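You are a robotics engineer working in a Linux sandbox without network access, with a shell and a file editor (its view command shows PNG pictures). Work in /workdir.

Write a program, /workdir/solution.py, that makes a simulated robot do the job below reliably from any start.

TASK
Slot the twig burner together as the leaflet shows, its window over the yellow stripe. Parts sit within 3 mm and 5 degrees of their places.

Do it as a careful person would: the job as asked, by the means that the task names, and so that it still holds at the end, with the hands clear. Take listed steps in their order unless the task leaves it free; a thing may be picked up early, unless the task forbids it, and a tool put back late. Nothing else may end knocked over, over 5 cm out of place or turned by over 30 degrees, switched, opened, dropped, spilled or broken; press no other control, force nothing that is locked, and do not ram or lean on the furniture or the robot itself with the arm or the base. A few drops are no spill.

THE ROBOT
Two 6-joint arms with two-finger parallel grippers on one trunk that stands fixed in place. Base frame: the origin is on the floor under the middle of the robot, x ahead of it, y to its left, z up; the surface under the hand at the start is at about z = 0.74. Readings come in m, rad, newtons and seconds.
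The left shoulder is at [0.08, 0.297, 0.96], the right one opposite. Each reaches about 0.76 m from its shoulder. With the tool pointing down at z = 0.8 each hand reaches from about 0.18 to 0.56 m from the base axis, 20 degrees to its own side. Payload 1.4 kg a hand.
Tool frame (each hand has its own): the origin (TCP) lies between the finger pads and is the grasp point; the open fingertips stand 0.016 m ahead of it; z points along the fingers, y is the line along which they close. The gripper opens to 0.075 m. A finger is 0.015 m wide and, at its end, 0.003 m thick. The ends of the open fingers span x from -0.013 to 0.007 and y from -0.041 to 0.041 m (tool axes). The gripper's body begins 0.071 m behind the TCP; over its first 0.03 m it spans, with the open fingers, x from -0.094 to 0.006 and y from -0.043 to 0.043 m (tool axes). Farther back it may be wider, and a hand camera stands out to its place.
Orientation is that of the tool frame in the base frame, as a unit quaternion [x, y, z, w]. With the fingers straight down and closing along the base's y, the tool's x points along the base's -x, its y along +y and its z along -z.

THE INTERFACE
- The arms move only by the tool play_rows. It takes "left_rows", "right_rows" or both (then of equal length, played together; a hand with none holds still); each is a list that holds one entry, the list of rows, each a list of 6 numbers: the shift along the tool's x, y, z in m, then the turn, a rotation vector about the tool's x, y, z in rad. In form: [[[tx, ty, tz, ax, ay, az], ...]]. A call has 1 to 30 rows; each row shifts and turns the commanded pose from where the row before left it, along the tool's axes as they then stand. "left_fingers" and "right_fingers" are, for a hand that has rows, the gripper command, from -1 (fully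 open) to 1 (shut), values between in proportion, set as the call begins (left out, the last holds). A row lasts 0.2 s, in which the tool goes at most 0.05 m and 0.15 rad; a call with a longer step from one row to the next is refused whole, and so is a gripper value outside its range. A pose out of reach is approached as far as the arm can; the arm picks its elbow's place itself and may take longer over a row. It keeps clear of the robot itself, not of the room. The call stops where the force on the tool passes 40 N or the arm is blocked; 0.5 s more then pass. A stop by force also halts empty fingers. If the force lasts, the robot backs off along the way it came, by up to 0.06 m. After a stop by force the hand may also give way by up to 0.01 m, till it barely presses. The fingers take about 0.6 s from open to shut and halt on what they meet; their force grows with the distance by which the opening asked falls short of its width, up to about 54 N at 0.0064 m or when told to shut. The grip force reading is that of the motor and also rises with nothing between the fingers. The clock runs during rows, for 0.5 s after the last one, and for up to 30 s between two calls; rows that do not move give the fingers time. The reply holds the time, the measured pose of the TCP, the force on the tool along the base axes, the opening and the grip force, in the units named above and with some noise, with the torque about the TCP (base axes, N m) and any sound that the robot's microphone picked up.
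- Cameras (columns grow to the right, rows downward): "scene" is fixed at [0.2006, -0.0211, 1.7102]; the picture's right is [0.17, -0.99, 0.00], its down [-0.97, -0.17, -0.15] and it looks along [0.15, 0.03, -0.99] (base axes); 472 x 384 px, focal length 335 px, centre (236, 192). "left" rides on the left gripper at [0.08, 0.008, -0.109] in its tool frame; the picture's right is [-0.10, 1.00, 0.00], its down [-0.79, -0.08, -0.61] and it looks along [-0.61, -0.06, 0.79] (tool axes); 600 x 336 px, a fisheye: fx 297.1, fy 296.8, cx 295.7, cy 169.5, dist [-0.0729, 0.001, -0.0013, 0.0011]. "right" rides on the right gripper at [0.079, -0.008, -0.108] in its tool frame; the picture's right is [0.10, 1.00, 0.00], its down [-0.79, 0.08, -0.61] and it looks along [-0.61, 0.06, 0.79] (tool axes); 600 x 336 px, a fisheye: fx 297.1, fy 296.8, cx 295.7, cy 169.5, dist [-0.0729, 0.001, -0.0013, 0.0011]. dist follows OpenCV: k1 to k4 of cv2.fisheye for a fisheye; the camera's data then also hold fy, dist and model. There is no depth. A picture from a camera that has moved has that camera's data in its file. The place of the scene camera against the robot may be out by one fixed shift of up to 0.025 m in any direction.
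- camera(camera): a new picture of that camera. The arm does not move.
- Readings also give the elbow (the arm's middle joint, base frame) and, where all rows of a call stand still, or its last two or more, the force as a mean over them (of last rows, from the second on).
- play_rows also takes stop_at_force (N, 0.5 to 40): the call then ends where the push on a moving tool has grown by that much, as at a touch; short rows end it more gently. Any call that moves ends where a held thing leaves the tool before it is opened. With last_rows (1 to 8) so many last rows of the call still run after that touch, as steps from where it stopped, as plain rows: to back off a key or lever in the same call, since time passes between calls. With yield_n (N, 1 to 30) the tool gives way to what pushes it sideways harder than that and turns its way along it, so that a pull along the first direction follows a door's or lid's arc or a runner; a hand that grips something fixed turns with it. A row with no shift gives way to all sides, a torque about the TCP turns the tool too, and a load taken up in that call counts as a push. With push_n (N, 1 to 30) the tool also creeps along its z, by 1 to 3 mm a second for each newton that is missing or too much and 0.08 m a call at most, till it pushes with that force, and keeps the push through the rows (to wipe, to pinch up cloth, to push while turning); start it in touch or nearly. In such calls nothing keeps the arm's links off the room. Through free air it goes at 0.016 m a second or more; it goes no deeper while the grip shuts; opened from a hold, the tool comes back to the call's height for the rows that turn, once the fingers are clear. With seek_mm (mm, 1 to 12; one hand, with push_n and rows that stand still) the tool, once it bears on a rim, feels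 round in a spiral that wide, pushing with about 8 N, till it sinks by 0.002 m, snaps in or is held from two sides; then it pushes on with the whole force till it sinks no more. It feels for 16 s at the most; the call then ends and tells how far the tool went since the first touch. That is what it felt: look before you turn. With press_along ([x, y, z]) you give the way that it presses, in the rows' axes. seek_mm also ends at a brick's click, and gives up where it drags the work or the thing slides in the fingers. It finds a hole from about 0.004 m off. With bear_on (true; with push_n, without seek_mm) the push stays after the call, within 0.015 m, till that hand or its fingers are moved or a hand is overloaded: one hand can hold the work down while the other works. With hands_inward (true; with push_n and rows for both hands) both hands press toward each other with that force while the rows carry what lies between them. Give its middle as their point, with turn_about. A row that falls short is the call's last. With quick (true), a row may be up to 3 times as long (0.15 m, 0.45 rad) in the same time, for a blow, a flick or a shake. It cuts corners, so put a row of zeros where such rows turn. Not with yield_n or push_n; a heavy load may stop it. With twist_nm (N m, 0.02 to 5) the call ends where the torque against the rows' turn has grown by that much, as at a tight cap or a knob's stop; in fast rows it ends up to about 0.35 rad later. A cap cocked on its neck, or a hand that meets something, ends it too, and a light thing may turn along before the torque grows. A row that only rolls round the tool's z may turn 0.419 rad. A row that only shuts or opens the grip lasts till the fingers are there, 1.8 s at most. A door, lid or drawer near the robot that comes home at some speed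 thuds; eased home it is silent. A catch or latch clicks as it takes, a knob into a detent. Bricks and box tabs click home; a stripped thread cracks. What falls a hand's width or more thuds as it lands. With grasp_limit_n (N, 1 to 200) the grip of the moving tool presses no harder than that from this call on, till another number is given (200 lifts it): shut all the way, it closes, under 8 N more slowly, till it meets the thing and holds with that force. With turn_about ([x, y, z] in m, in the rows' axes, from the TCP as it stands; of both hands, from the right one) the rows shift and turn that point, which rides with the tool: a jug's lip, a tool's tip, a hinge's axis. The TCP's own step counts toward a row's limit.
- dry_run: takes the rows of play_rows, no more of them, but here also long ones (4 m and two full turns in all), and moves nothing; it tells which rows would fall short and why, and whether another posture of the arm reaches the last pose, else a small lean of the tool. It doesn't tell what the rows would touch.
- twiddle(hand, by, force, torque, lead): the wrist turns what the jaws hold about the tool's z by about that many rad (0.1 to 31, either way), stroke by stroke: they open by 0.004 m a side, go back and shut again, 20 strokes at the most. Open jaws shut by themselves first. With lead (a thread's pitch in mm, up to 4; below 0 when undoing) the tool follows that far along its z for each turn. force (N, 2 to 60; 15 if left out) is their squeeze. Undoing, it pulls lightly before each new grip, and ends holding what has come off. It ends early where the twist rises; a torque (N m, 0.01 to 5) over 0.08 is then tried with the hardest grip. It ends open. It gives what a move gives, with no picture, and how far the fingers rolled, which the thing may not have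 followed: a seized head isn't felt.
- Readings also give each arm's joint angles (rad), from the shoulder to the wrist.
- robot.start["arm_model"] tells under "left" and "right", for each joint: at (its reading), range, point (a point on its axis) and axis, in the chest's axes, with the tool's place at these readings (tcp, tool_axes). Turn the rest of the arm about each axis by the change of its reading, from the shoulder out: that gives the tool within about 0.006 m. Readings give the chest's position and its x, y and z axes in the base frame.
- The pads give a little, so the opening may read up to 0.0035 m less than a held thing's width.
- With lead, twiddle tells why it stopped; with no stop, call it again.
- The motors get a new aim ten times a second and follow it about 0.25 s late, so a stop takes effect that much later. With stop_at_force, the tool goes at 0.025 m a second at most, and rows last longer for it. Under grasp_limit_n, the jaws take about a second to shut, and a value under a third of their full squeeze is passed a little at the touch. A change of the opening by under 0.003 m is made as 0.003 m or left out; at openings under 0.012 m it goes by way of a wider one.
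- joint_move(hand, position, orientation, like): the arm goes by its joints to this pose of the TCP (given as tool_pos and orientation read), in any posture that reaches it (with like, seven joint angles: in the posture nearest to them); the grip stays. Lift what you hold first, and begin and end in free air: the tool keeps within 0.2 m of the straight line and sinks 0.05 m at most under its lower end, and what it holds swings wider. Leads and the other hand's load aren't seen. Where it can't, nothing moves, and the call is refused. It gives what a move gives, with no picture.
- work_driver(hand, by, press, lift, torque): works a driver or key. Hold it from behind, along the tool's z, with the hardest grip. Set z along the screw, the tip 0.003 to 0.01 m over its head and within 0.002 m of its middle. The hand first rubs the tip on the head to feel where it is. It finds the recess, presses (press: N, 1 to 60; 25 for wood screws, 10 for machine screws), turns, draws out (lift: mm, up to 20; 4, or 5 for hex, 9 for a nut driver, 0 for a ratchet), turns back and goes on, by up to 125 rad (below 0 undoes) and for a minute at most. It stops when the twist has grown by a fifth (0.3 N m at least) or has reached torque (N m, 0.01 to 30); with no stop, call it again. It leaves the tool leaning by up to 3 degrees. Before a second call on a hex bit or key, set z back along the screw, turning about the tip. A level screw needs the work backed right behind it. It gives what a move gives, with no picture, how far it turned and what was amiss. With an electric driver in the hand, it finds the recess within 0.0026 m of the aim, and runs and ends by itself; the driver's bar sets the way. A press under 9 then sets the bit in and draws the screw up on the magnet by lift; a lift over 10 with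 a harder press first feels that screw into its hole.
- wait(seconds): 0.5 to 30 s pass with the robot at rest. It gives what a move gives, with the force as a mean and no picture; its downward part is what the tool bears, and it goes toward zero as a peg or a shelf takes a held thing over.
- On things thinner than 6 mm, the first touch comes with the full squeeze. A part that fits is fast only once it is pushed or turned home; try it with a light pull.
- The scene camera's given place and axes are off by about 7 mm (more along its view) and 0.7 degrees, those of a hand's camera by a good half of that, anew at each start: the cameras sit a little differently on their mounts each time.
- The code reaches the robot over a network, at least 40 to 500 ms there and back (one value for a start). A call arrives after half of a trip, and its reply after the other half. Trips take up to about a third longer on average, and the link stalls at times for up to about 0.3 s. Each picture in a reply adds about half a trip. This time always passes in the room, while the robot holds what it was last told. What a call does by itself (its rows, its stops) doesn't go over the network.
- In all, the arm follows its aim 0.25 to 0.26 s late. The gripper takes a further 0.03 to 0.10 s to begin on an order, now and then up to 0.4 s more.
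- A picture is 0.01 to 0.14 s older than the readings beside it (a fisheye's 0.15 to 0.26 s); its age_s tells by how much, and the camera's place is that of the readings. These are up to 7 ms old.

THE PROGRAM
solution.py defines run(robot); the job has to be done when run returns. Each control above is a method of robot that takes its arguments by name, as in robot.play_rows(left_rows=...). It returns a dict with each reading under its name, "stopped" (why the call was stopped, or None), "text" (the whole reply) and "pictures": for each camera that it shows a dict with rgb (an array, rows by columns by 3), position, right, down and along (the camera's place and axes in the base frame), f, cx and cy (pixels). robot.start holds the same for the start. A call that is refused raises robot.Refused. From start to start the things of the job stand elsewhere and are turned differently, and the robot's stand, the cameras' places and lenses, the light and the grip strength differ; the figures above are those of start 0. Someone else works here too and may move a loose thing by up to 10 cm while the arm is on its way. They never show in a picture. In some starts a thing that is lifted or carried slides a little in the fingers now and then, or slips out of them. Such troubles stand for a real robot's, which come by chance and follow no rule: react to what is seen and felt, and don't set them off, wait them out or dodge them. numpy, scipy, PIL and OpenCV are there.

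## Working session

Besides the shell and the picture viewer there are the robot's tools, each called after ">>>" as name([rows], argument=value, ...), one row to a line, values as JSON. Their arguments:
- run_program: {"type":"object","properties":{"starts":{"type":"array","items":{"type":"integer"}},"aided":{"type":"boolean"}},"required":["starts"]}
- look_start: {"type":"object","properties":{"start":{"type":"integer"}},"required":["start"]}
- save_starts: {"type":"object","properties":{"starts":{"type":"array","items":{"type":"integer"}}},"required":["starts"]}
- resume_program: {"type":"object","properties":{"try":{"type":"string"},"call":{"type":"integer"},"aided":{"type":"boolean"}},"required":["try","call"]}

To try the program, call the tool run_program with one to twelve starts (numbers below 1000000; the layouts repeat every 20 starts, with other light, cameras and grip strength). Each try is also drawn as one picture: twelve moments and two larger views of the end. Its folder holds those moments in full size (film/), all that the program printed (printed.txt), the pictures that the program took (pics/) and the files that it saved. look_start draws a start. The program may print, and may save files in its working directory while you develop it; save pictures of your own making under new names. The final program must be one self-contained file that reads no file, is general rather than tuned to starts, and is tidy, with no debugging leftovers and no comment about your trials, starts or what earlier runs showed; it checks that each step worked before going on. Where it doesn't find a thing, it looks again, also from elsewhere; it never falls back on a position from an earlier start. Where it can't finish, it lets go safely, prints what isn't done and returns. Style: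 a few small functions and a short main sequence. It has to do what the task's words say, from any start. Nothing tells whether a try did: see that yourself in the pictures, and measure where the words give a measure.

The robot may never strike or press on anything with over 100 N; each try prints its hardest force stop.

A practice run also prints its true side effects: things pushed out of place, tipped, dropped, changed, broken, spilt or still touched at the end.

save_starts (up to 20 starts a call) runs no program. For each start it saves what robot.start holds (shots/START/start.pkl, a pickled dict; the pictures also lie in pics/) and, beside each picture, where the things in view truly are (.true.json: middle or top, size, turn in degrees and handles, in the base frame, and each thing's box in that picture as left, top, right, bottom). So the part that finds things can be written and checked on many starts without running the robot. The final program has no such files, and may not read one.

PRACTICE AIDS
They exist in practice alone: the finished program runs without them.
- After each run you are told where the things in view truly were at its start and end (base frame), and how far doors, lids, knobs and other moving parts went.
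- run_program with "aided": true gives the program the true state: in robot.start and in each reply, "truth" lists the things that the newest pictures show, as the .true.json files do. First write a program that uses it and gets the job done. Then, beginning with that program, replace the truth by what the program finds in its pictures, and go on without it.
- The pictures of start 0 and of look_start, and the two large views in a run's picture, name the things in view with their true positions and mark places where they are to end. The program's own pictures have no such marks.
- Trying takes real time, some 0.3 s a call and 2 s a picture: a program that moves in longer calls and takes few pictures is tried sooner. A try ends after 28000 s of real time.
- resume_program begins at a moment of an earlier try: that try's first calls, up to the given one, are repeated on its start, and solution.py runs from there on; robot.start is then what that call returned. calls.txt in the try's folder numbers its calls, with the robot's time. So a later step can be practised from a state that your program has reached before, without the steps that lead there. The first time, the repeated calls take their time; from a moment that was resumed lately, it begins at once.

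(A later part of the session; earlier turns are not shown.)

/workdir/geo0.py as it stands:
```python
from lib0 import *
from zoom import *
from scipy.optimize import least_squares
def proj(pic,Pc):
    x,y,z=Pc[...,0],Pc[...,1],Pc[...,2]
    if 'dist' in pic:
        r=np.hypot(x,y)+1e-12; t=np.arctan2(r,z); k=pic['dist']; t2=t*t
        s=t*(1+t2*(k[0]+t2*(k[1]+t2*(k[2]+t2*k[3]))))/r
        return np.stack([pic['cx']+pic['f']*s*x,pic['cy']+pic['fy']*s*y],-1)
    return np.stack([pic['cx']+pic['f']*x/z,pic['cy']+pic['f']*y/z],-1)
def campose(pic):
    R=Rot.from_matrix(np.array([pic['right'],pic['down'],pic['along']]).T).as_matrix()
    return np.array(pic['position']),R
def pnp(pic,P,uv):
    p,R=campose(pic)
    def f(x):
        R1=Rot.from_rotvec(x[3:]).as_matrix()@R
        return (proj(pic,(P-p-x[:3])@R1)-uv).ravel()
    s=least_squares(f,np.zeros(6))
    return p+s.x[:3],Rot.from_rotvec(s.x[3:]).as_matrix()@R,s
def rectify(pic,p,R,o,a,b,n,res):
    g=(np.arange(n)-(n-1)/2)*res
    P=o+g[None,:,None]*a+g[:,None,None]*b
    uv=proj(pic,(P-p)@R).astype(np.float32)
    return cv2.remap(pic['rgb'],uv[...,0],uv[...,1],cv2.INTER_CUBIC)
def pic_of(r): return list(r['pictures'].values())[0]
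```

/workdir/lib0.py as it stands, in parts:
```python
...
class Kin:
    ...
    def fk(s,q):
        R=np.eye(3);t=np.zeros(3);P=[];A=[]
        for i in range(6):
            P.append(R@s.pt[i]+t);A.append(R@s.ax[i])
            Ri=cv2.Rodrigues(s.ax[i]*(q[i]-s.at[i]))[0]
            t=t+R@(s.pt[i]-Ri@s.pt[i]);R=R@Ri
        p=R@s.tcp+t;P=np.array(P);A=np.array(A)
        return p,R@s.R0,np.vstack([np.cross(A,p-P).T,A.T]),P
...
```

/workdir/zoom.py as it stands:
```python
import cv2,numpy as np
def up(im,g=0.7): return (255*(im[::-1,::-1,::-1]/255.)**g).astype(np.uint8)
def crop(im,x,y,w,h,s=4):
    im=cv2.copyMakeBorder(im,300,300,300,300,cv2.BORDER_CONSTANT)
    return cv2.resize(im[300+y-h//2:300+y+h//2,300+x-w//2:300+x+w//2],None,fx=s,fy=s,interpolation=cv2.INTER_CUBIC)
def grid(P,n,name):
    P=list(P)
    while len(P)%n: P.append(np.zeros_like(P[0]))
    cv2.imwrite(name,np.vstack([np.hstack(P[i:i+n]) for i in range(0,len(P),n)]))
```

>>> run_program(starts=[0,8,25], aided=true)

```text
start 0: the program ran to its end; ended at 118 s after 117 calls; force stops 0; side effects: none; picture: runs/005_start0/film.png
truly, at the start (base frame, m): side plate middle [0.443, 0.311, 0.808], turned -1.0 degrees; side plate middle [0.442, 0.275, 0.808], turned -1.0 degrees; plain plate middle [0.442, 0.239, 0.801], turned -1.0 degrees; window plate middle [0.441, 0.203, 0.801], turned -1.0 degrees; fire grate middle [0.233, -0.049, 0.752], turned -4.0 degrees; firebrick liner middle [0.51, -0.109, 0.803], turned -91.0 degrees; firebrick liner middle [0.509, -0.161, 0.803], turned -91.0 degrees; flue top middle [0.345, -0.19, 0.75], turned 3.0 degrees; lower pot bar middle [0.229, 0.221, 0.762], turned 8.0 degrees; upper pot bar middle [0.235, 0.181, 0.762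], turned 8.0 degrees; plate comb middle [0.442, 0.257, 0.756], turned -91.0 degrees; bar comb middle [0.232, 0.201, 0.749], turned -82.0 degrees; burner foot plate middle [0.375, 0.075, 0.746], turned -90.0 degrees; liner comb middle [0.51, -0.135, 0.752], turned -91.0 degrees; leaflet middle [0.678, 0.067, 0.873], turned -90.0 degrees
truly, at the end (base frame, m): side plate middle [0.443, 0.311, 0.808], turned -1.0 degrees; side plate middle [0.442, 0.275, 0.808], turned -1.0 degrees; plain plate middle [0.442, 0.239, 0.801], turned -1.0 degrees; window plate middle [0.441, 0.203, 0.801], turned -1.0 degrees; fire grate middle [0.233, -0.049, 0.752], turned -4.0 degrees; firebrick liner middle [0.51, -0.109, 0.803], turned -91.0 degrees; firebrick liner middle [0.509, -0.161, 0.803], turned -91.0 degrees; flue top middle [0.345, -0.19, 0.75], turned 3.0 degrees; lower pot bar middle [0.229, 0.221, 0.762], turned 8.0 degrees; upper pot bar middle [0.235, 0.181, 0.762], turned 8.0 degrees; blanket middle [0.419, -0.427, 0.763], its own corners [[0.283, -0.424, 0.741], [0.389, -0.472, 0.741], [0.488, -0.38, 0.745], [0.446, -0.512, 0.741]], 21% lying open; plate comb middle [0.442, 0.257, 0.756], turned -91.0 degrees; bar comb middle [0.232, 0.201, 0.749], turned -82.0 degrees; liner comb middle [0.51, -0.135, 0.752], turned -91.0 degrees; burner foot plate middle [0.375, 0.075, 0.746], turned -90.0 degrees
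, 1.0] w 0.0751 []
left t 65.5 err mm [-0.1  1.2 -1.8] deg [0.03 0.53 0.53] F [0.6, 0.0, -0.1] w 0.0751 []
left t 67.6 err mm [-0.6  1.2 -0.8] deg [ 0.18 -0.17  0.12] F [-0.7, -0.4, -0.4] w 0.0751 []
left t 69.7 err mm [0.1 0.6 0.8] deg [-0.23 -0.32  0.43] F [-1.9, 0.4, -0.6] w 0.0751 []
left t 71.4 err mm [-0.1  1.2 -0.8] deg [ 0.29 -0.24  0.36] F [-0.2, 0.6, -0.3] w 0.0751 []
left t 73.4 err mm [ 1.2 -0.7 -3.9] deg [0.23 0.42 0.02] F [1.0, -0.2, -0.6] w 0.0751 []
left t 75.1 err mm [-1.9  0.6 -2.9] deg [0.43 0.15 0.17] F [-0.6, -0.1, -0.2] w 0.0751 []
left t 78.8 err mm [-0.2  0.3 -2. ] deg [ 0.25  0.08 -0.07] F [-0.5, 1.5, -0.6] w 0.0751 []
left t 81.0 err mm [-3.1  1.2  0. ] deg [ 0.34 -0.46  0.11] F [-1.2, -0.1, -0.7] w 0.0751 []
right t 83.3 err mm [-2.5 -1.9  2.9] deg [0.09 0.08 0.13] F [2.4, 1.3, 0.5] w 0.0751 []
right t 85.5 err mm [-1.  -2.6  2.5] deg [-0.27  0.01 -0.11] F [-0.2, 0.3, 0.4] w 0.0751 []
right t 87.0 err mm [-1.3 -1.6  1.4] deg [ 0.05 -0.26 -0.02] F [-0.6, -0.5, -0.1] w 0.0751 []
right t 88.7 err mm [-0.7 -2.  -2.9] deg [ 0.08  0.38 -0.22] F [0.5, 1.1, -0.6] w 0.0751 []
right t 90.1 err mm [-1.2 -2.7 -2.1] deg [-0.3   0.39 -0.41] F [0.2, 0.0, 0.3] w 0.0751 []
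right t 92.2 err mm [-0.6  1.2 -3.6] deg [-0.04 -0.03 -0.36] F [0.5, 1.1, 0.0] w 0.0751 []
right t 94.1 err mm [ 1.6 -1.7  2.2] deg [ 0.12 -0.05 -0.04] F [-0.1, -1.0, -0.6] w 0.0751 []
right t 95.8 err mm [ 2.  -3.  -2.6] deg [-0.55  0.07 -0.28] F [1.0, 1.1, 0.2] w 0.0751 []
right t 97.5 err mm [ 3.6 -1.2  1.5] deg [ 0.14 -0.36 -0.49] F [0.4, 0.4, -0.4] w 0.0751 []
right t 99.1 err mm [ 0.8 -2.  -3.1] deg [-0.31  0.3  -0.53] F [0.1, 0.7, 0.3] w 0.0751 []
right t 101.0 err mm [ 0.9 -0.9 -2.7] deg [-0.26  0.4  -0.49] F [1.1, -0.1, -0.1] w 0.0751 []
right t 102.7 err mm [ 2.4 -1.2 -0.9] deg [ 0.2  -0.28 -0.06] F [-0.8, -1.3, 0.4] w 0.0751 []
right t 104.4 err mm [ 1.   0.8 -3.2] deg [-0.24  0.15 -0.24] F [1.0, 0.7, 0.6] w 0.0751 []
right t 106.0 err mm [-0.2  0.  -1.4] deg [-0.39  0.2  -0.07] F [0.0, 0.8, 0.1] w 0.0751 []
right t 107.7 err mm [-1.2 -1.9  0.6] deg [-0.17 -0.31 -0.12] F [-0.6, -0.9, -0.9] w 0.0751 []
right t 109.4 err mm [ 1.1  0.1 -3.2] deg [0.11 0.07 0.4 ] F [0.6, 0.3, 0.5] w 0.0751 []
right t 111.7 err mm [ 1.5 -3.8 -0.1] deg [-0.02 -0.39 -0.15] F [-1.1, -0.8, 0.0] w 0.0751 []
right t 115.4 err mm [ 0.6 -0.8 -2.2] deg [-0.34  0.55 -0.06] F [-2.8, -2.8, -2.1] w 0.0751 []
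right t 117.6 err mm [-2.5  1.2  1.8] deg [-0.34 -0.23 -0.11] F [-1.9, 0.4, -1.5] w 0.0751 []

start 8: the program ran to its end; ended at 137 s after 117 calls; force stops 0; side effects: none; picture: runs/005_start8/film.png
truly, at the start (base frame, m): side plate middle [0.474, 0.302, 0.808], turned 12.0 degrees; side plate middle [0.482, 0.266, 0.808], turned 12.0 degrees; plain plate middle [0.489, 0.231, 0.801], turned 12.0 degrees; window plate middle [0.497, 0.196, 0.801], turned 12.0 degrees; fire grate middle [0.278, -0.065, 0.752], turned 5.0 degrees; firebrick liner middle [0.544, -0.094, 0.803], turned -83.0 degrees; firebrick liner middle [0.551, -0.146, 0.803], turned -83.0 degrees; flue top middle [0.329, -0.221, 0.75], turned -23.0 degrees; lower pot bar middle [0.326, 0.312, 0.762], turned 0.0 degrees; upper pot bar middle [0.326, 0.272, 0.762], turned 0.0 degrees; bar comb middle [0.326, 0.292, 0.749], turned -90.0 degrees; blanket middle [0.469, -0.427, 0.763], its own corners [[0.333, -0.424, 0.741], [0.439, -0.472, 0.741], [0.538, -0.38, 0.745], [0.496, -0.512, 0.741]], 21% lying open; plate comb middle [0.485, 0.249, 0.756], turned -78.0 degrees; burner foot plate middle [0.425, 0.075, 0.746], turned -90.0 degrees; liner comb middle [0.547, -0.12, 0.752], turned -83.0 degrees
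truly, at the end (base frame, m): side plate middle [0.474, 0.302, 0.808], turned 12.0 degrees; side plate middle [0.482, 0.266, 0.808], turned 12.0 degrees; plain plate middle [0.489, 0.231, 0.801], turned 12.0 degrees; window plate middle [0.497, 0.196, 0.801], turned 12.0 degrees; fire grate middle [0.278, -0.065, 0.752], turned 5.0 degrees; firebrick liner middle [0.544, -0.094, 0.803], turned -83.0 degrees; firebrick liner middle [0.551, -0.146, 0.803], turned -83.0 degrees; flue top middle [0.329, -0.221, 0.75], turned -23.0 degrees; lower pot bar middle [0.326, 0.312, 0.762], turned 0.0 degrees; upper pot bar middle [0.326, 0.272, 0.762], turned 0.0 degrees; bar comb middle [0.326, 0.292, 0.749], turned -90.0 degrees; blanket middle [0.469, -0.427, 0.763], its own corners [[0.333, -0.424, 0.741], [0.439, -0.472, 0.741], [0.538, -0.38, 0.745], [0.496, -0.512, 0.741]], 21% lying open; plate comb middle [0.485, 0.249, 0.756], turned -78.0 degrees; liner comb middle [0.547, -0.12, 0.752], turned -83.0 degrees; burner foot plate middle [0.425, 0.075, 0.746], turned -90.0 degrees
 [-0.4, -0.1, 0.4] w 0.075 []
left t 75.7 err mm [0.4 1.3 1.4] deg [-0.18  0.05  0.23] F [-0.9, 0.9, 1.0] w 0.075 []
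left t 77.9 err mm [-0.2  2.9  2.4] deg [-0.09 -0.14  0.18] F [-1.1, 0.9, -0.5] w 0.075 []
left t 80.1 err mm [ 1.5  0.1 -0.3] deg [ 0.19 -0.05 -0.04] F [1.2, 0.3, -0.2] w 0.075 []
left t 82.4 err mm [-0.5  0.5  0.9] deg [ 0.15 -0.27  0.01] F [-0.9, 0.4, 0.2] w 0.075 []
left t 84.9 err mm [-0.5  0.3  0.4] deg [ 0.14 -0.22  0.22] F [-0.7, -0.1, -1.4] w 0.075 []
left t 87.3 err mm [ 1.2  1.2 -0.7] deg [-0.34  0.27 -0.39] F [1.1, 0.3, 0.1] w 0.075 []
left t 91.2 err mm [-0.4  0.5  0. ] deg [-0.25 -0.04  0.07] F [-1.3, 1.2, -1.1] w 0.075 []
left t 93.5 err mm [ 0.  -0.5  0.1] deg [ 0.11 -0.11 -0.11] F [-0.6, -0.2, 0.2] w 0.075 []
right t 95.8 err mm [-2.6 -2.3 -0.8] deg [0.07 0.42 0.25] F [-1.0, -2.2, -0.7] w 0.075 []
right t 98.0 err mm [-0.8 -0.6  1.2] deg [-0.06 -0.17  0.32] F [0.3, 0.7, 0.1] w 0.075 []
right t 100.2 err mm [ 0.5 -1.7 -0.8] deg [ 0.08  0.09 -0.28] F [0.7, 0.6, -0.1] w 0.075 []
right t 102.6 err mm [ 2.5 -0.9 -2.7] deg [-0.16 -0.07 -0.55] F [-0.1, 1.3, 1.0] w 0.075 []
right t 104.8 err mm [ 0.7  0.6 -2.3] deg [-0.33  0.14 -0.28] F [1.5, 0.0, 1.1] w 0.075 []
right t 106.8 err mm [-0.3 -0.3  0.1] deg [ 0.24  0.09 -0.  ] F [-1.7, -1.0, -0.4] w 0.075 []
right t 109.0 err mm [ 0.2 -0.3  1.4] deg [ 0.21 -0.37 -0.22] F [-1.9, -1.7, -0.6] w 0.075 []
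right t 111.2 err mm [ 1.  -0.3 -1.7] deg [ 0.01  0.16 -0.04] F [0.4, -0.1, -0.4] w 0.075 []
right t 113.5 err mm [-1.  -1.2  1.1] deg [ 0.04 -0.22 -0.36] F [-0.9, -0.8, -0.5] w 0.075 []
right t 115.7 err mm [ 1.2  0.8 -1.2] deg [-0.13  0.08 -0.31] F [1.4, 1.1, 0.5] w 0.075 []
right t 117.9 err mm [-0.4 -2.7  2. ] deg [-0.16 -0.42 -0.37] F [-1.0, -1.6, -0.4] w 0.075 []
right t 120.1 err mm [ 1.1  0.5 -2. ] deg [-0.1  -0.02 -0.19] F [1.3, 0.2, -0.3] w 0.075 []
right t 122.6 err mm [-0.6  0.1  2.2] deg [0.31 0.19 0.09] F [-0.2, -0.7, 0.3] w 0.075 []
right t 124.6 err mm [-1.6 -1.   2.9] deg [ 0.11 -0.   -0.08] F [-1.2, 0.5, -0.1] w 0.075 []
right t 126.6 err mm [-0.3 -0.2  2.8] deg [-0.14 -0.53 -0.19] F [-0.4, -0.4, -0.4] w 0.075 []
right t 128.7 err mm [ 1.2  0.1 -2.2] deg [ 0.13  0.15 -0.48] F [0.4, 0.4, 0.6] w 0.075 []
right t 130.9 err mm [ 0.8  1.6 -2.7] deg [-0.16  0.08 -0.25] F [0.1, 1.3, 0.7] w 0.075 []
right t 134.9 err mm [ 1.7  0.9 -1.6] deg [ 0.23 -0.15  0.04] F [1.4, 0.3, 0.7] w 0.075 []
right t 137.2 err mm [-1.  -0.8 -2. ] deg [-0.34 -0.23 -0.46] F [0.5, 0.9, -0.4] w 0.075 []

start 25: the program ran to its end; ended at 126 s after 117 calls; force stops 0; side effects: none; picture: runs/005_start25/film.png
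truly, at the start (base frame, m): side plate middle [0.487, 0.309, 0.808], turned 5.0 degrees; side plate middle [0.49, 0.274, 0.808], turned 5.0 degrees; plain plate middle [0.493, 0.238, 0.801], turned 5.0 degrees; window plate middle [0.496, 0.202, 0.801], turned 5.0 degrees; fire grate middle [0.277, 0.113, 0.752], turned 158.0 degrees; firebrick liner middle [0.52, -0.057, 0.803], turned -104.0 degrees; firebrick liner middle [0.508, -0.108, 0.803], turned -104.0 degrees; flue top middle [0.308, -0.103, 0.75], turned -5.0 degrees; lower pot bar middle [0.35, 0.268, 0.762], turned 0.0 degrees; upper pot bar middle [0.35, 0.228, 0.762], turned 0.0 degrees; bar comb middle [0.35, 0.248, 0.749], turned -90.0 degrees; burner foot plate middle [0.425, 0.075, 0.746], turned -90.0 degrees; plate comb middle [0.492, 0.256, 0.756], turned -85.0 degrees; liner comb middle [0.514, -0.082, 0.752], turned -104.0 degrees; leaflet middle [0.695, 0.074, 0.873], turned -87.0 degrees
truly, at the end (base frame, m): side plate middle [0.487, 0.309, 0.808], turned 5.0 degrees; side plate middle [0.49, 0.274, 0.808], turned 5.0 degrees; plain plate middle [0.493, 0.238, 0.801], turned 5.0 degrees; window plate middle [0.496, 0.202, 0.801], turned 5.0 degrees; fire grate middle [0.277, 0.113, 0.752], turned 158.0 degrees; firebrick liner middle [0.52, -0.057, 0.803], turned -104.0 degrees; firebrick liner middle [0.508, -0.108, 0.803], turned -104.0 degrees; flue top middle [0.308, -0.103, 0.75], turned -5.0 degrees; lower pot bar middle [0.35, 0.268, 0.762], turned 0.0 degrees; upper pot bar middle [0.35, 0.228, 0.762], turned 0.0 degrees; bar comb middle [0.35, 0.248, 0.749], turned -90.0 degrees; blanket middle [0.469, -0.427, 0.763], its own corners [[0.333, -0.424, 0.741], [0.439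, -0.472, 0.741], [0.537, -0.38, 0.745], [0.496, -0.512, 0.741]], 21% lying open; plate comb middle [0.492, 0.256, 0.756], turned -85.0 degrees; liner comb middle [0.514, -0.082, 0.752], turned -104.0 degrees; burner foot plate middle [0.425, 0.075, 0.746], turned -90.0 degrees
-1.6, -0.7, -0.7] w 0.075 []
left t 70.1 err mm [-0.   0.4  1.1] deg [-0.38  0.18  0.37] F [-0.3, 1.0, -0.3] w 0.075 []
left t 72.1 err mm [-0.4 -0.6  1.8] deg [-0.48 -0.26  0.16] F [-1.8, 1.2, 0.1] w 0.075 []
left t 74.1 err mm [-0.2 -0.1 -2.2] deg [0.44 0.35 0.05] F [-0.2, -0.7, -0.3] w 0.075 []
left t 75.9 err mm [-0.4  0.3  1.9] deg [ 0.24 -0.2  -0.07] F [-1.1, 1.6, 1.5] w 0.075 []
left t 78.1 err mm [ 0.2 -0.3  2.4] deg [-0.08 -0.29 -0.09] F [-1.9, -0.5, -1.4] w 0.075 []
left t 80.3 err mm [ 0.6  0.2 -0.5] deg [-0.46  0.25 -0.06] F [1.3, -0.1, 0.2] w 0.075 []
left t 83.9 err mm [ 0.   0.9 -0.1] deg [-0.09 -0.04 -0.13] F [1.4, 0.1, 0.7] w 0.075 []
left t 86.2 err mm [ 0.2 -1.  -0.1] deg [-0.23 -0.11  0.  ] F [-2.8, -0.7, -1.3] w 0.075 []
right t 88.4 err mm [-1.9 -1.5  0.5] deg [-0.04  0.19  0.23] F [-2.5, -2.7, -1.4] w 0.075 []
right t 90.4 err mm [-0.9 -0.3 -0.3] deg [-0.26 -0.11  0.07] F [0.8, 0.1, 0.2] w 0.075 []
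right t 92.4 err mm [ 0.9 -0.8  2.1] deg [ 0.3   0.09 -0.25] F [-1.2, -1.4, -0.4] w 0.075 []
right t 94.7 err mm [ 1.8 -1.2 -2.2] deg [-0.34  0.25 -0.57] F [2.8, 4.1, 0.5] w 0.075 []
right t 96.7 err mm [ 0.4 -0.7 -2. ] deg [-0.49 -0.01 -0.45] F [0.8, 1.0, 0.9] w 0.075 []
right t 98.5 err mm [-0.5 -0.7  1.8] deg [0.11 0.02 0.23] F [-0.4, -1.0, -0.8] w 0.075 []
right t 100.5 err mm [-0.2  0.1  1.8] deg [ 0.1  -0.41 -0.23] F [-1.1, 0.4, -0.2] w 0.075 []
right t 102.5 err mm [ 0.5  0.9 -2.1] deg [-0.17  0.21  0.05] F [1.7, 0.9, 0.0] w 0.075 []
right t 104.5 err mm [-0.6  0.2  1.8] deg [ 0.12 -0.2   0.01] F [-0.9, -1.2, -1.4] w 0.075 []
right t 106.5 err mm [-0.5  0.4 -2. ] deg [-0.43  0.33 -0.26] F [1.1, 0.1, 0.2] w 0.075 []
right t 108.5 err mm [ 0.3 -1.9  0.7] deg [-0.28 -0.21 -0.51] F [-1.6, -1.1, -0.5] w 0.075 []
right t 110.5 err mm [ 0.3 -1.5 -3.5] deg [-0.15  0.26 -0.28] F [1.1, 0.1, 0.6] w 0.075 []
right t 112.7 err mm [-0.2  0.2  2.9] deg [ 0.33 -0.23  0.13] F [-0.7, -0.6, 0.5] w 0.075 []
right t 114.5 err mm [-1.  -1.   1.9] deg [ 0.24 -0.34 -0.09] F [-0.4, -1.7, -1.1] w 0.075 []
right t 116.3 err mm [-0.7 -1.1  2. ] deg [ 0.07 -0.07 -0.14] F [-0.8, -0.3, 0.5] w 0.075 []
right t 118.1 err mm [ 0.4 -0.8 -3.4] deg [-0.03  0.64 -0.38] F [0.4, 0.7, -0.1] w 0.075 []
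right t 120.1 err mm [ 0.3  0.6 -2.9] deg [-0.07  0.02 -0.42] F [0.5, 1.4, 0.4] w 0.075 []
right t 123.9 err mm [ 1.4  0.5 -1.6] deg [ 0.11 -0.04  0.02] F [0.4, 0.5, -0.3] w 0.075 []
right t 126.1 err mm [-2.  -0.3  1. ] deg [ 0.   -0.11 -0.34] F [-2.3, 1.2, -0.9] w 0.075 []
```

```bash
cd /workdir; ls runs; grep -h -i stop runs/00[5-7]*/printed.txt
```

```text
002_start0
003_start0
004_start0
005_start0
005_start25
005_start8
```

```bash
cd /workdir; pip list 2>/dev/null | grep -i -E "matplotlib|numba|sklearn|scikit|torch|mujoco"; python3 -c "
from geo0 import *
np.set_printoptions(linewidth=200,precision=1,suppress=True)
for s in (0,8):
  st,steps,log=pickle.load(open(f'runs/005_start{s}/log.pkl','rb'))
  K=Kin(st,'left');q0=steps[19][0]
  for q,r in steps:
    qm=np.array(r['left_joint angles'])[[0,1,3,4,5,6]]
    p=np.array(r['left_tool_pos'])
    print((q-q0)[[0,3]]*1e3,(qm-q)*1e3,(p-K.fk(q)[0])*1e3,(p-K.fk(qm)[0])*1e3,r['left_contact_force'])
"
```

```text
[2. 4.] [-3.3  9.5 -9.8 -3.6  0.3 -4.1] [ 3.2 -0.6 -0.7] [-0.2  0.1  0. ] [-0.6, 0.5, -0.6]
[4. 8.] [-2.3  7.5 -4.8 -4.6 -2.7 -8.1] [ 1.9 -0.3 -1.5] [ 0.   0.2 -0.1] [-2.5, 3.0, 0.3]
[ 6. 12.] [-2.3  6.5 -9.8 -1.6 -0.7 -3.1] [ 2.9 -0.8  0.1] [ 0.   0.3 -0.2] [0.1, 0.8, -0.1]
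[ 8. 16.] [-4.3  6.5 -8.8 -3.6 -1.7 -6.1] [ 2.8 -0.9 -0.4] [-0.6 -0.4 -0.4] [1.4, -0.9, -0.5]
[10. 20.] [ -4.3   8.5 -11.8   3.4  -1.7  -3.1] [ 2.4 -0.4 -0.1] [-0.2 -0.3 -0. ] [-3.1, 2.2, -0.6]
[12. 24.] [ -3.3   4.5 -12.8   0.4  -0.7  -5.1] [ 3.5 -1.1  1.5] [-0.2 -0.1 -0.2] [0.1, -0.7, 0.2]
[14. 28.] [-3.3  2.5 -7.8  2.4 -1.7 -4.1] [ 1.8 -0.3  0.9] [-0.2 -0.2 -0.2] [2.0, -1.4, 0.2]
[16. 32.] [-1.3  2.5 -9.8 -0.6 -1.7 -6.1] [ 2.5 -1.2  1.8] [-0.2  0.3  0.2] [0.5, 0.2, 0.2]
[18. 36.] [-2.3  0.5 -7.8 -0.6 -2.7 -5.1] [ 2.7 -1.2  2.1] [ 0.3 -0.1  0.4] [2.0, -1.1, -0.3]
[20. 40.] [-0.3  3.5 -8.8  5.4 -0.7 -0.1] [ 0.6 -0.8  0.8] [-0.5 -0.  -0.1] [-2.2, 2.2, 0.2]
[18. 36.] [ 1.7  3.5 -6.8  9.4  1.3  3.9] [-0.9 -0.1 -0.3] [-0.4  0.3 -0.6] [0.2, 0.3, 0.1]
[16. 32.] [ 1.7  3.5 -2.8  1.4  5.3  4.9] [-0.   0.4 -1.4] [-0.4  0.6 -0.9] [1.3, -1.0, -0.4]
[14. 28.] [ 3.7  5.5 -0.8  5.4  4.3  1.9] [-2.2  0.1 -2.2] [-0.6 -0.2 -0.4] [1.8, -1.3, -0.3]
[12. 24.] [2.7 2.5 3.2 0.4 4.3 5.9] [-1.8  0.8 -2.1] [-0.5  0.5 -0.4] [0.9, -0.6, -0.1]
[10. 20.] [4.7 4.5 3.2 3.4 8.3 0.9] [-2.1  1.3 -2.7] [-0.1  0.3 -0.3] [-0.7, -0.5, -1.1]
[ 8. 16.] [4.7 3.5 2.2 3.4 3.3 4.9] [-2.3 -0.5 -1.7] [-0.1 -0.4  0.2] [0.7, 0.0, -0.8]
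[ 6. 12.] [ 6.7  5.5 -4.8  5.4  6.3  1.9] [-1.3 -1.2 -0.7] [-0.3  0.   0.1] [1.9, -1.6, 0.6]
[4. 8.] [ 3.7  5.5 -2.8  8.4  6.3  3.9] [-1.4  0.3 -1.9] [ 0.1 -0.1 -0.4] [1.9, -0.9, -0.4]
[2. 4.] [-0.3  7.5 -0.8 -0.6  3.3 -1.1] [-0.1  0.6 -2.4] [-0.3 -0.1  0.1] [0.4, -0.7, 0.4]
[0. 0.] [ 1.7  9.5 -3.8  5.4  7.3  2.9] [-1.2  0.8 -2.9] [-0.8 -0.  -0.3] [0.4, 0.0, -1.2]
[-2. -4.] [ 0.7  7.5  0.2 -0.6  1.3 -0.1] [-0.5  0.1 -2.6] [-0.  -0.2  0.2] [-0.1, -0.3, -0.8]
[-4. -8.] [4.7 9.5 2.2 3.4 5.3 3.9] [-2.   0.4 -4.1] [0.4 0.1 0.1] [-0.5, -0.1, -0.4]
[ -6. -12.] [ 2.7  8.5 -2.8  7.4  5.3  7.9] [-1.4 -0.2 -2.8] [-0.  -0.6 -0.2] [-0.1, -0.1, -0.2]
[ -8. -16.] [ 2.7  8.5 -0.8  2.4  2.3  3.9] [-1.2 -0.2 -2.7] [-0.   0.   0.3] [0.4, 0.4, 0.0]
[-10. -20.] [ 3.7 10.5 -7.8  8.4  6.3  7.9] [-0.6 -0.5 -2.4] [-0.1 -0.  -0.3] [0.0, 0.0, -0.7]
[-12. -24.] [ 1.7  7.5 -3.8  1.4  0.3  4.9] [-0.5 -1.1 -1.9] [-0.4 -0.2 -0. ] [2.1, -2.1, 0.7]
[-14. -28.] [ 1.7  9.5 -1.8  2.4  6.3  1.9] [-0.7  0.  -3.2] [-0.3 -0.6 -0.1] [1.2, -1.0, 0.3]
[-16. -32.] [3.7 8.5 0.2 0.4 6.3 5.9] [-1.2 -0.2 -2.8] [-0.3  0.   0.5] [-1.4, 1.1, -0.5]
[-18. -36.] [4.7 8.5 2.2 3.4 8.3 0.9] [-1.6  0.7 -3.9] [ 0.4 -0.   0.2] [-0.2, -0.3, 0.1]
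[-20. -40.] [4.7 8.5 5.2 0.4 9.3 4.9] [-2.   0.9 -4.9] [ 0.1  0.1 -0.1] [-0.3, -1.0, -0.4]
[-18. -36.] [ 4.7  6.5  3.2 -2.6  5.3  0.9] [-1.2 -0.5 -3.1] [ 0.1 -0.1  0.2] [-2.7, 1.5, -0.5]
[-16. -32.] [ 0.7  1.5  1.2 -6.6  1.3 -3.1] [ 0.3 -0.5 -1.1] [-0.5  0.1 -0.5] [1.3, -1.8, 0.0]
[-14. -28.] [ 1.7  0.5  1.2 -6.6  4.3 -0.1] [ 0.5 -1.  -0.8] [-0.4 -0.3 -0.6] [0.1, -1.0, 0.6]
[-12. -24.] [-0.3 -1.5  3.2 -3.6  0.3 -4.1] [-0.3  0.  -0.4] [-0.3 -0.3 -0.2] [0.7, 0.3, 0.0]
[-10. -20.] [-0.3 -3.5  2.2 -7.6  3.3 -1.1] [ 1.1 -0.3  0.6] [-0.4 -0.1 -0.4] [0.5, -0.4, -0.1]
[ -8. -16.] [-2.3 -5.5  2.2 -6.6 -2.7 -5.1] [ 1.4 -0.5  1.6] [ 0.1 -0.3 -0.1] [0.6, -0.6, -0.5]
[ -6. -12.] [-4.3 -5.5  2.2 -6.6 -4.7 -2.1] [ 1.7 -0.1  1.7] [ 0.2 -0.2  0. ] [0.1, 0.5, 0.8]
[-4. -8.] [-4.3 -3.5  0.2 -2.6 -5.7 -6.1] [0.7 0.3 1. ] [-0.4 -0.1 -0.3] [-0.8, 0.3, 1.1]
[-2. -4.] [-3.3 -5.5  3.2 -6.6 -2.7 -1.1] [1.1 0.1 1.4] [-0.2 -0.1  0.1] [0.3, 0.6, 0.1]
[0. 0.] [-1.3 -0.5 -0.8 -1.6 -2.7 -5.1] [ 0.2  0.3 -0.1] [-0.4  0.4 -0.5] [-0.2, -0.3, 0.1]
[0. 0.] [-1.3  0.5 -0.8 -1.6 -2.7 -5.1] [ 0.2  0.3 -0.1] [-0.3  0.4 -0.1] [-0.2, -0.2, 0.8]
[0. 0.] [-1.3  0.5 -0.8 -1.6 -2.7 -5.1] [ 0.2  0.3 -0.1] [-0.3  0.4 -0.1] [-0.5, 0.5, 0.2]
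[0. 0.] [-1.3  0.5 -0.8 -1.6 -2.7 -5.1] [ 0.2  0.3 -0. ] [-0.3  0.4 -0. ] [0.0, 0.8, -0.4]
[0. 0.] [-1.3  0.5 -0.8 -1.6 -2.7 -5.1] [ 0.2  0.2 -0. ] [-0.3  0.3 -0. ] [-0.5, 0.4, 0.2]
[2. 4.] [-4.9 -1.5  2.4 -1.8 -4.5 -7.8] [-0.3  1.2 -0.7] [-0.7 -0.2 -0.6] [-2.9, 2.0, -1.2]
[4. 8.] [-2.9 -3.5  0.4 -4.8 -3.5 -7.8] [1.1 0.3 0.5] [-0.3  0.3 -0.7] [-0.8, 0.1, 0.4]
[ 6. 12.] [-4.9 -1.5  0.4 -4.8 -7.5 -6.8] [1.2 0.4 0.8] [-0.1  0.3  0.3] [-0.3, 0.4, -0.7]
[ 8. 16.] [-5.9 -3.5  3.4 -5.8  0.5 -1.8] [1.2 1.8 0.6] [-0.6  0.1  0.1] [1.9, -1.8, 0.4]
[10. 20.] [-3.9 -5.5  1.4 -2.8 -1.5 -5.8] [0.6 0.6 1.1] [-0.7 -0.3 -0.6] [-0.6, -0.4, 0.0]
[12. 24.] [-3.9 -4.5  3.4 -2.8 -5.5 -2.8] [0.5 0.7 0.8] [0.2 0.  0.1] [0.8, 0.7, 0.3]
[14. 28.] [-4.9 -2.5  3.4 -4.8 -6.5 -6.8] [ 0.6  0.8 -0.1] [-0.   0.1 -0.2] [-1.5, 1.4, 1.5]
[16. 32.] [-2.9 -3.5  2.4 -5.8 -3.5 -1.8] [ 0.6 -0.   0.6] [-0.4  0.  -0.1] [-2.4, 1.8, -1.4]
[18. 36.] [-2.9 -5.5  4.4 -5.8 -3.5 -2.8] [0.5 0.3 0.2] [-0.2  0.1 -0.7] [1.7, 0.1, -0.8]
[20. 40.] [-3.9 -5.5  5.4 -9.8 -2.5 -6.8] [1.2 0.3 0.7] [-0.3 -0.2 -0. ] [1.3, -0.1, -0.3]
[18. 36.] [-1.9 -3.5  6.4 -4.8 -0.5 -2.8] [-0.4  0.9 -0.3] [-0.3 -0.1 -0. ] [-0.6, 0.2, -0.9]
[16. 32.] [-0.9 -1.5  2.4 -0.8  0.5  1.2] [-0.7  0.9 -0.4] [-0.6  0.3 -0.3] [0.1, 0.4, -0.2]
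[14. 28.] [ 1.1  0.5  4.4 -4.8  4.5 -1.8] [ 0.1  0.4 -1.3] [ 0.2 -0.1 -0.2] [-0.4, 0.1, -0.5]
[12. 24.] [ 1.1  2.5 -1.6  2.2  4.5  4.2] [ 0.3  0.3 -0.6] [ 0.3  0.  -0.1] [0.2, -1.5, -0.7]
[10. 20.] [ 1.1  4.5  0.4  3.2  1.5 -0.8] [-1.   0.1 -1.8] [ 0.1 -0.6 -0. ] [0.5, 0.0, 0.3]
[ 8. 16.] [3.1 6.5 0.4 1.2 5.5 3.2] [-1.   0.4 -3. ] [-0.1  0.2 -0.6] [-0.6, 0.5, -0.9]
[ 6. 12.] [ 2.1  6.5  4.4 -4.8  0.5 -1.8] [-0.9  0.1 -3.5] [ 0.2  0.1 -0.1] [0.3, -0.7, 0.5]
[4. 8.] [4.1 8.5 2.4 1.2 6.5 4.2] [-1.9  1.  -4.3] [-0.2  0.5 -0.6] [0.4, 0.1, 0.0]
[2. 4.] [0.1 9.5 1.4 3.2 0.5 1.2] [-1.7  0.5 -3.6] [-0.1 -0.7  0.3] [1.5, -2.8, -0.4]
[0. 0.] [ 2.1  5.5  3.4 -3.8  5.5  2.2] [-0.7  0.2 -2.6] [-0.2 -0.2  0.2] [-2.6, 1.6, -1.0]
[-2. -4.] [3.1 6.5 3.4 0.2 3.5 0.2] [-1.9  0.5 -3.3] [-0.2 -0.   0. ] [-0.3, -1.2, -0.2]
[-4. -8.] [6.1 8.5 0.4 3.2 7.5 4.2] [-2.4 -0.4 -3.2] [-0.5 -0.2  0.1] [2.2, -1.7, -0.3]
[ -6. -12.] [1.1 8.5 2.4 0.2 4.5 7.2] [-1.6  0.6 -4. ] [-0.6 -0.2 -0.2] [-1.8, 0.8, -0.4]
[ -8. -16.] [ 2.1  7.5  0.4 -1.8  1.5  5.2] [-0.9 -0.5 -2.6] [-0.3  0.1  0.2] [2.6, -2.4, 0.2]
[-10. -20.] [4.1 7.5 2.4 1.2 6.5 2.2] [-2.   0.6 -3.6] [-0.4  0.2 -0.1] [0.0, -0.9, -0.1]
[-12. -24.] [2.1 9.5 1.4 5.2 3.5 5.2] [-1.8  1.  -3.8] [0.3 0.  0.4] [-0.2, -0.1, -0.3]
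[-14. -28.] [ 4.1  4.5  3.4 -6.8  4.5  2.2] [-0.3 -0.7 -2. ] [0.  0.3 0.3] [2.7, -1.5, 1.0]
[-16. -32.] [4.1 8.5 3.4 0.2 8.5 4.2] [-1.5  0.6 -4. ] [ 0.1 -0.   0.1] [-2.6, 0.7, -0.1]
[-18. -36.] [ 3.1  8.5  0.4 -2.8  3.5  3.2] [-0.8 -0.4 -3.2] [-0.3  0.3  0.1] [0.9, -0.9, 0.2]
[-20. -40.] [ 3.1 10.5  0.4  3.2  7.5  5.2] [-1.3  0.5 -4.5] [-0.  -0.2 -0.2] [-0.5, 0.8, -1.0]
[-18. -36.] [ 5.1  4.5  2.4 -5.8  5.5  3.2] [-0.6 -1.7 -2.4] [-0.2 -0.4 -0.2] [-1.6, 0.8, -0.7]
[-16. -32.] [  1.1   1.5   7.4 -11.8  -0.5  -0.8] [ 0.1 -0.2 -2.1] [0.1 0.4 0. ] [-0.6, 0.0, -0.4]
[-14. -28.] [ -0.9  -0.5   5.4 -11.8  -4.5  -4.8] [ 0.5 -0.9 -0.5] [-0.2 -0.1  0.3] [1.3, -1.6, 0.3]
[-12. -24.] [-0.9 -1.5  1.4 -5.8 -4.5 -3.8] [ 0.3 -0.4  0.2] [-0.3  0.4 -0.1] [-0.2, 0.5, 1.0]
[-10. -20.] [-2.9 -3.5  1.4 -5.8 -3.5 -2.8] [ 1.1 -0.   1. ] [-0.2  0.1 -0.1] [-2.4, 1.1, -0.2]
[ -8. -16.] [-3.9 -5.5 -0.6 -4.8 -7.5 -6.8] [ 1.3 -0.2  2. ] [-0.3  0.3 -0.4] [0.3, -0.7, 0.0]
[ -6. -12.] [-3.9 -1.5 -2.6  0.2 -1.5 -1.8] [ 1.5 -0.   1.6] [ 0.1 -0.6  0.3] [-0.5, 0.5, -0.3]
[-4. -8.] [-3.9 -3.5  2.4 -9.8 -5.5 -5.8] [ 1.6 -0.6  1.1] [-0.2 -0.3  0.2] [1.8, -0.6, 1.0]
[-2. -4.] [-2.9 -0.5 -1.6 -0.8 -0.5  0.2] [0.8 0.4 0.5] [-0.4 -0.1 -0.1] [-0.5, 0.5, 1.4]
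[0. 0.] [-2.9 -2.5 -3.6 -1.8 -4.5 -3.8] [ 1.1 -0.3  1.6] [-0.6  0.3 -0.3] [-1.0, 0.4, 0.6]
[0. 0.] [-2.9 -2.5 -1.6 -1.8 -4.5 -3.8] [ 1.1 -0.3  1.6] [-0.  -0.1  0.2] [0.0, 0.6, 0.8]
[0. 0.] [-2.9 -2.5 -1.6 -1.8 -4.5 -3.8] [ 1.1 -0.3  1.5] [-0.  -0.1  0.1] [0.1, -0.3, 0.6]
[0. 0.] [-2.9 -2.5 -1.6 -1.8 -4.5 -3.8] [ 1.1 -0.3  1.5] [-0.  -0.1  0.1] [-0.5, -0.4, 0.7]
[0. 0.] [-2.9 -2.5 -1.6 -1.8 -4.5 -3.8] [ 1.  -0.3  1.5] [-0.1 -0.1  0.1] [-0.5, -0.3, 0.3]
```

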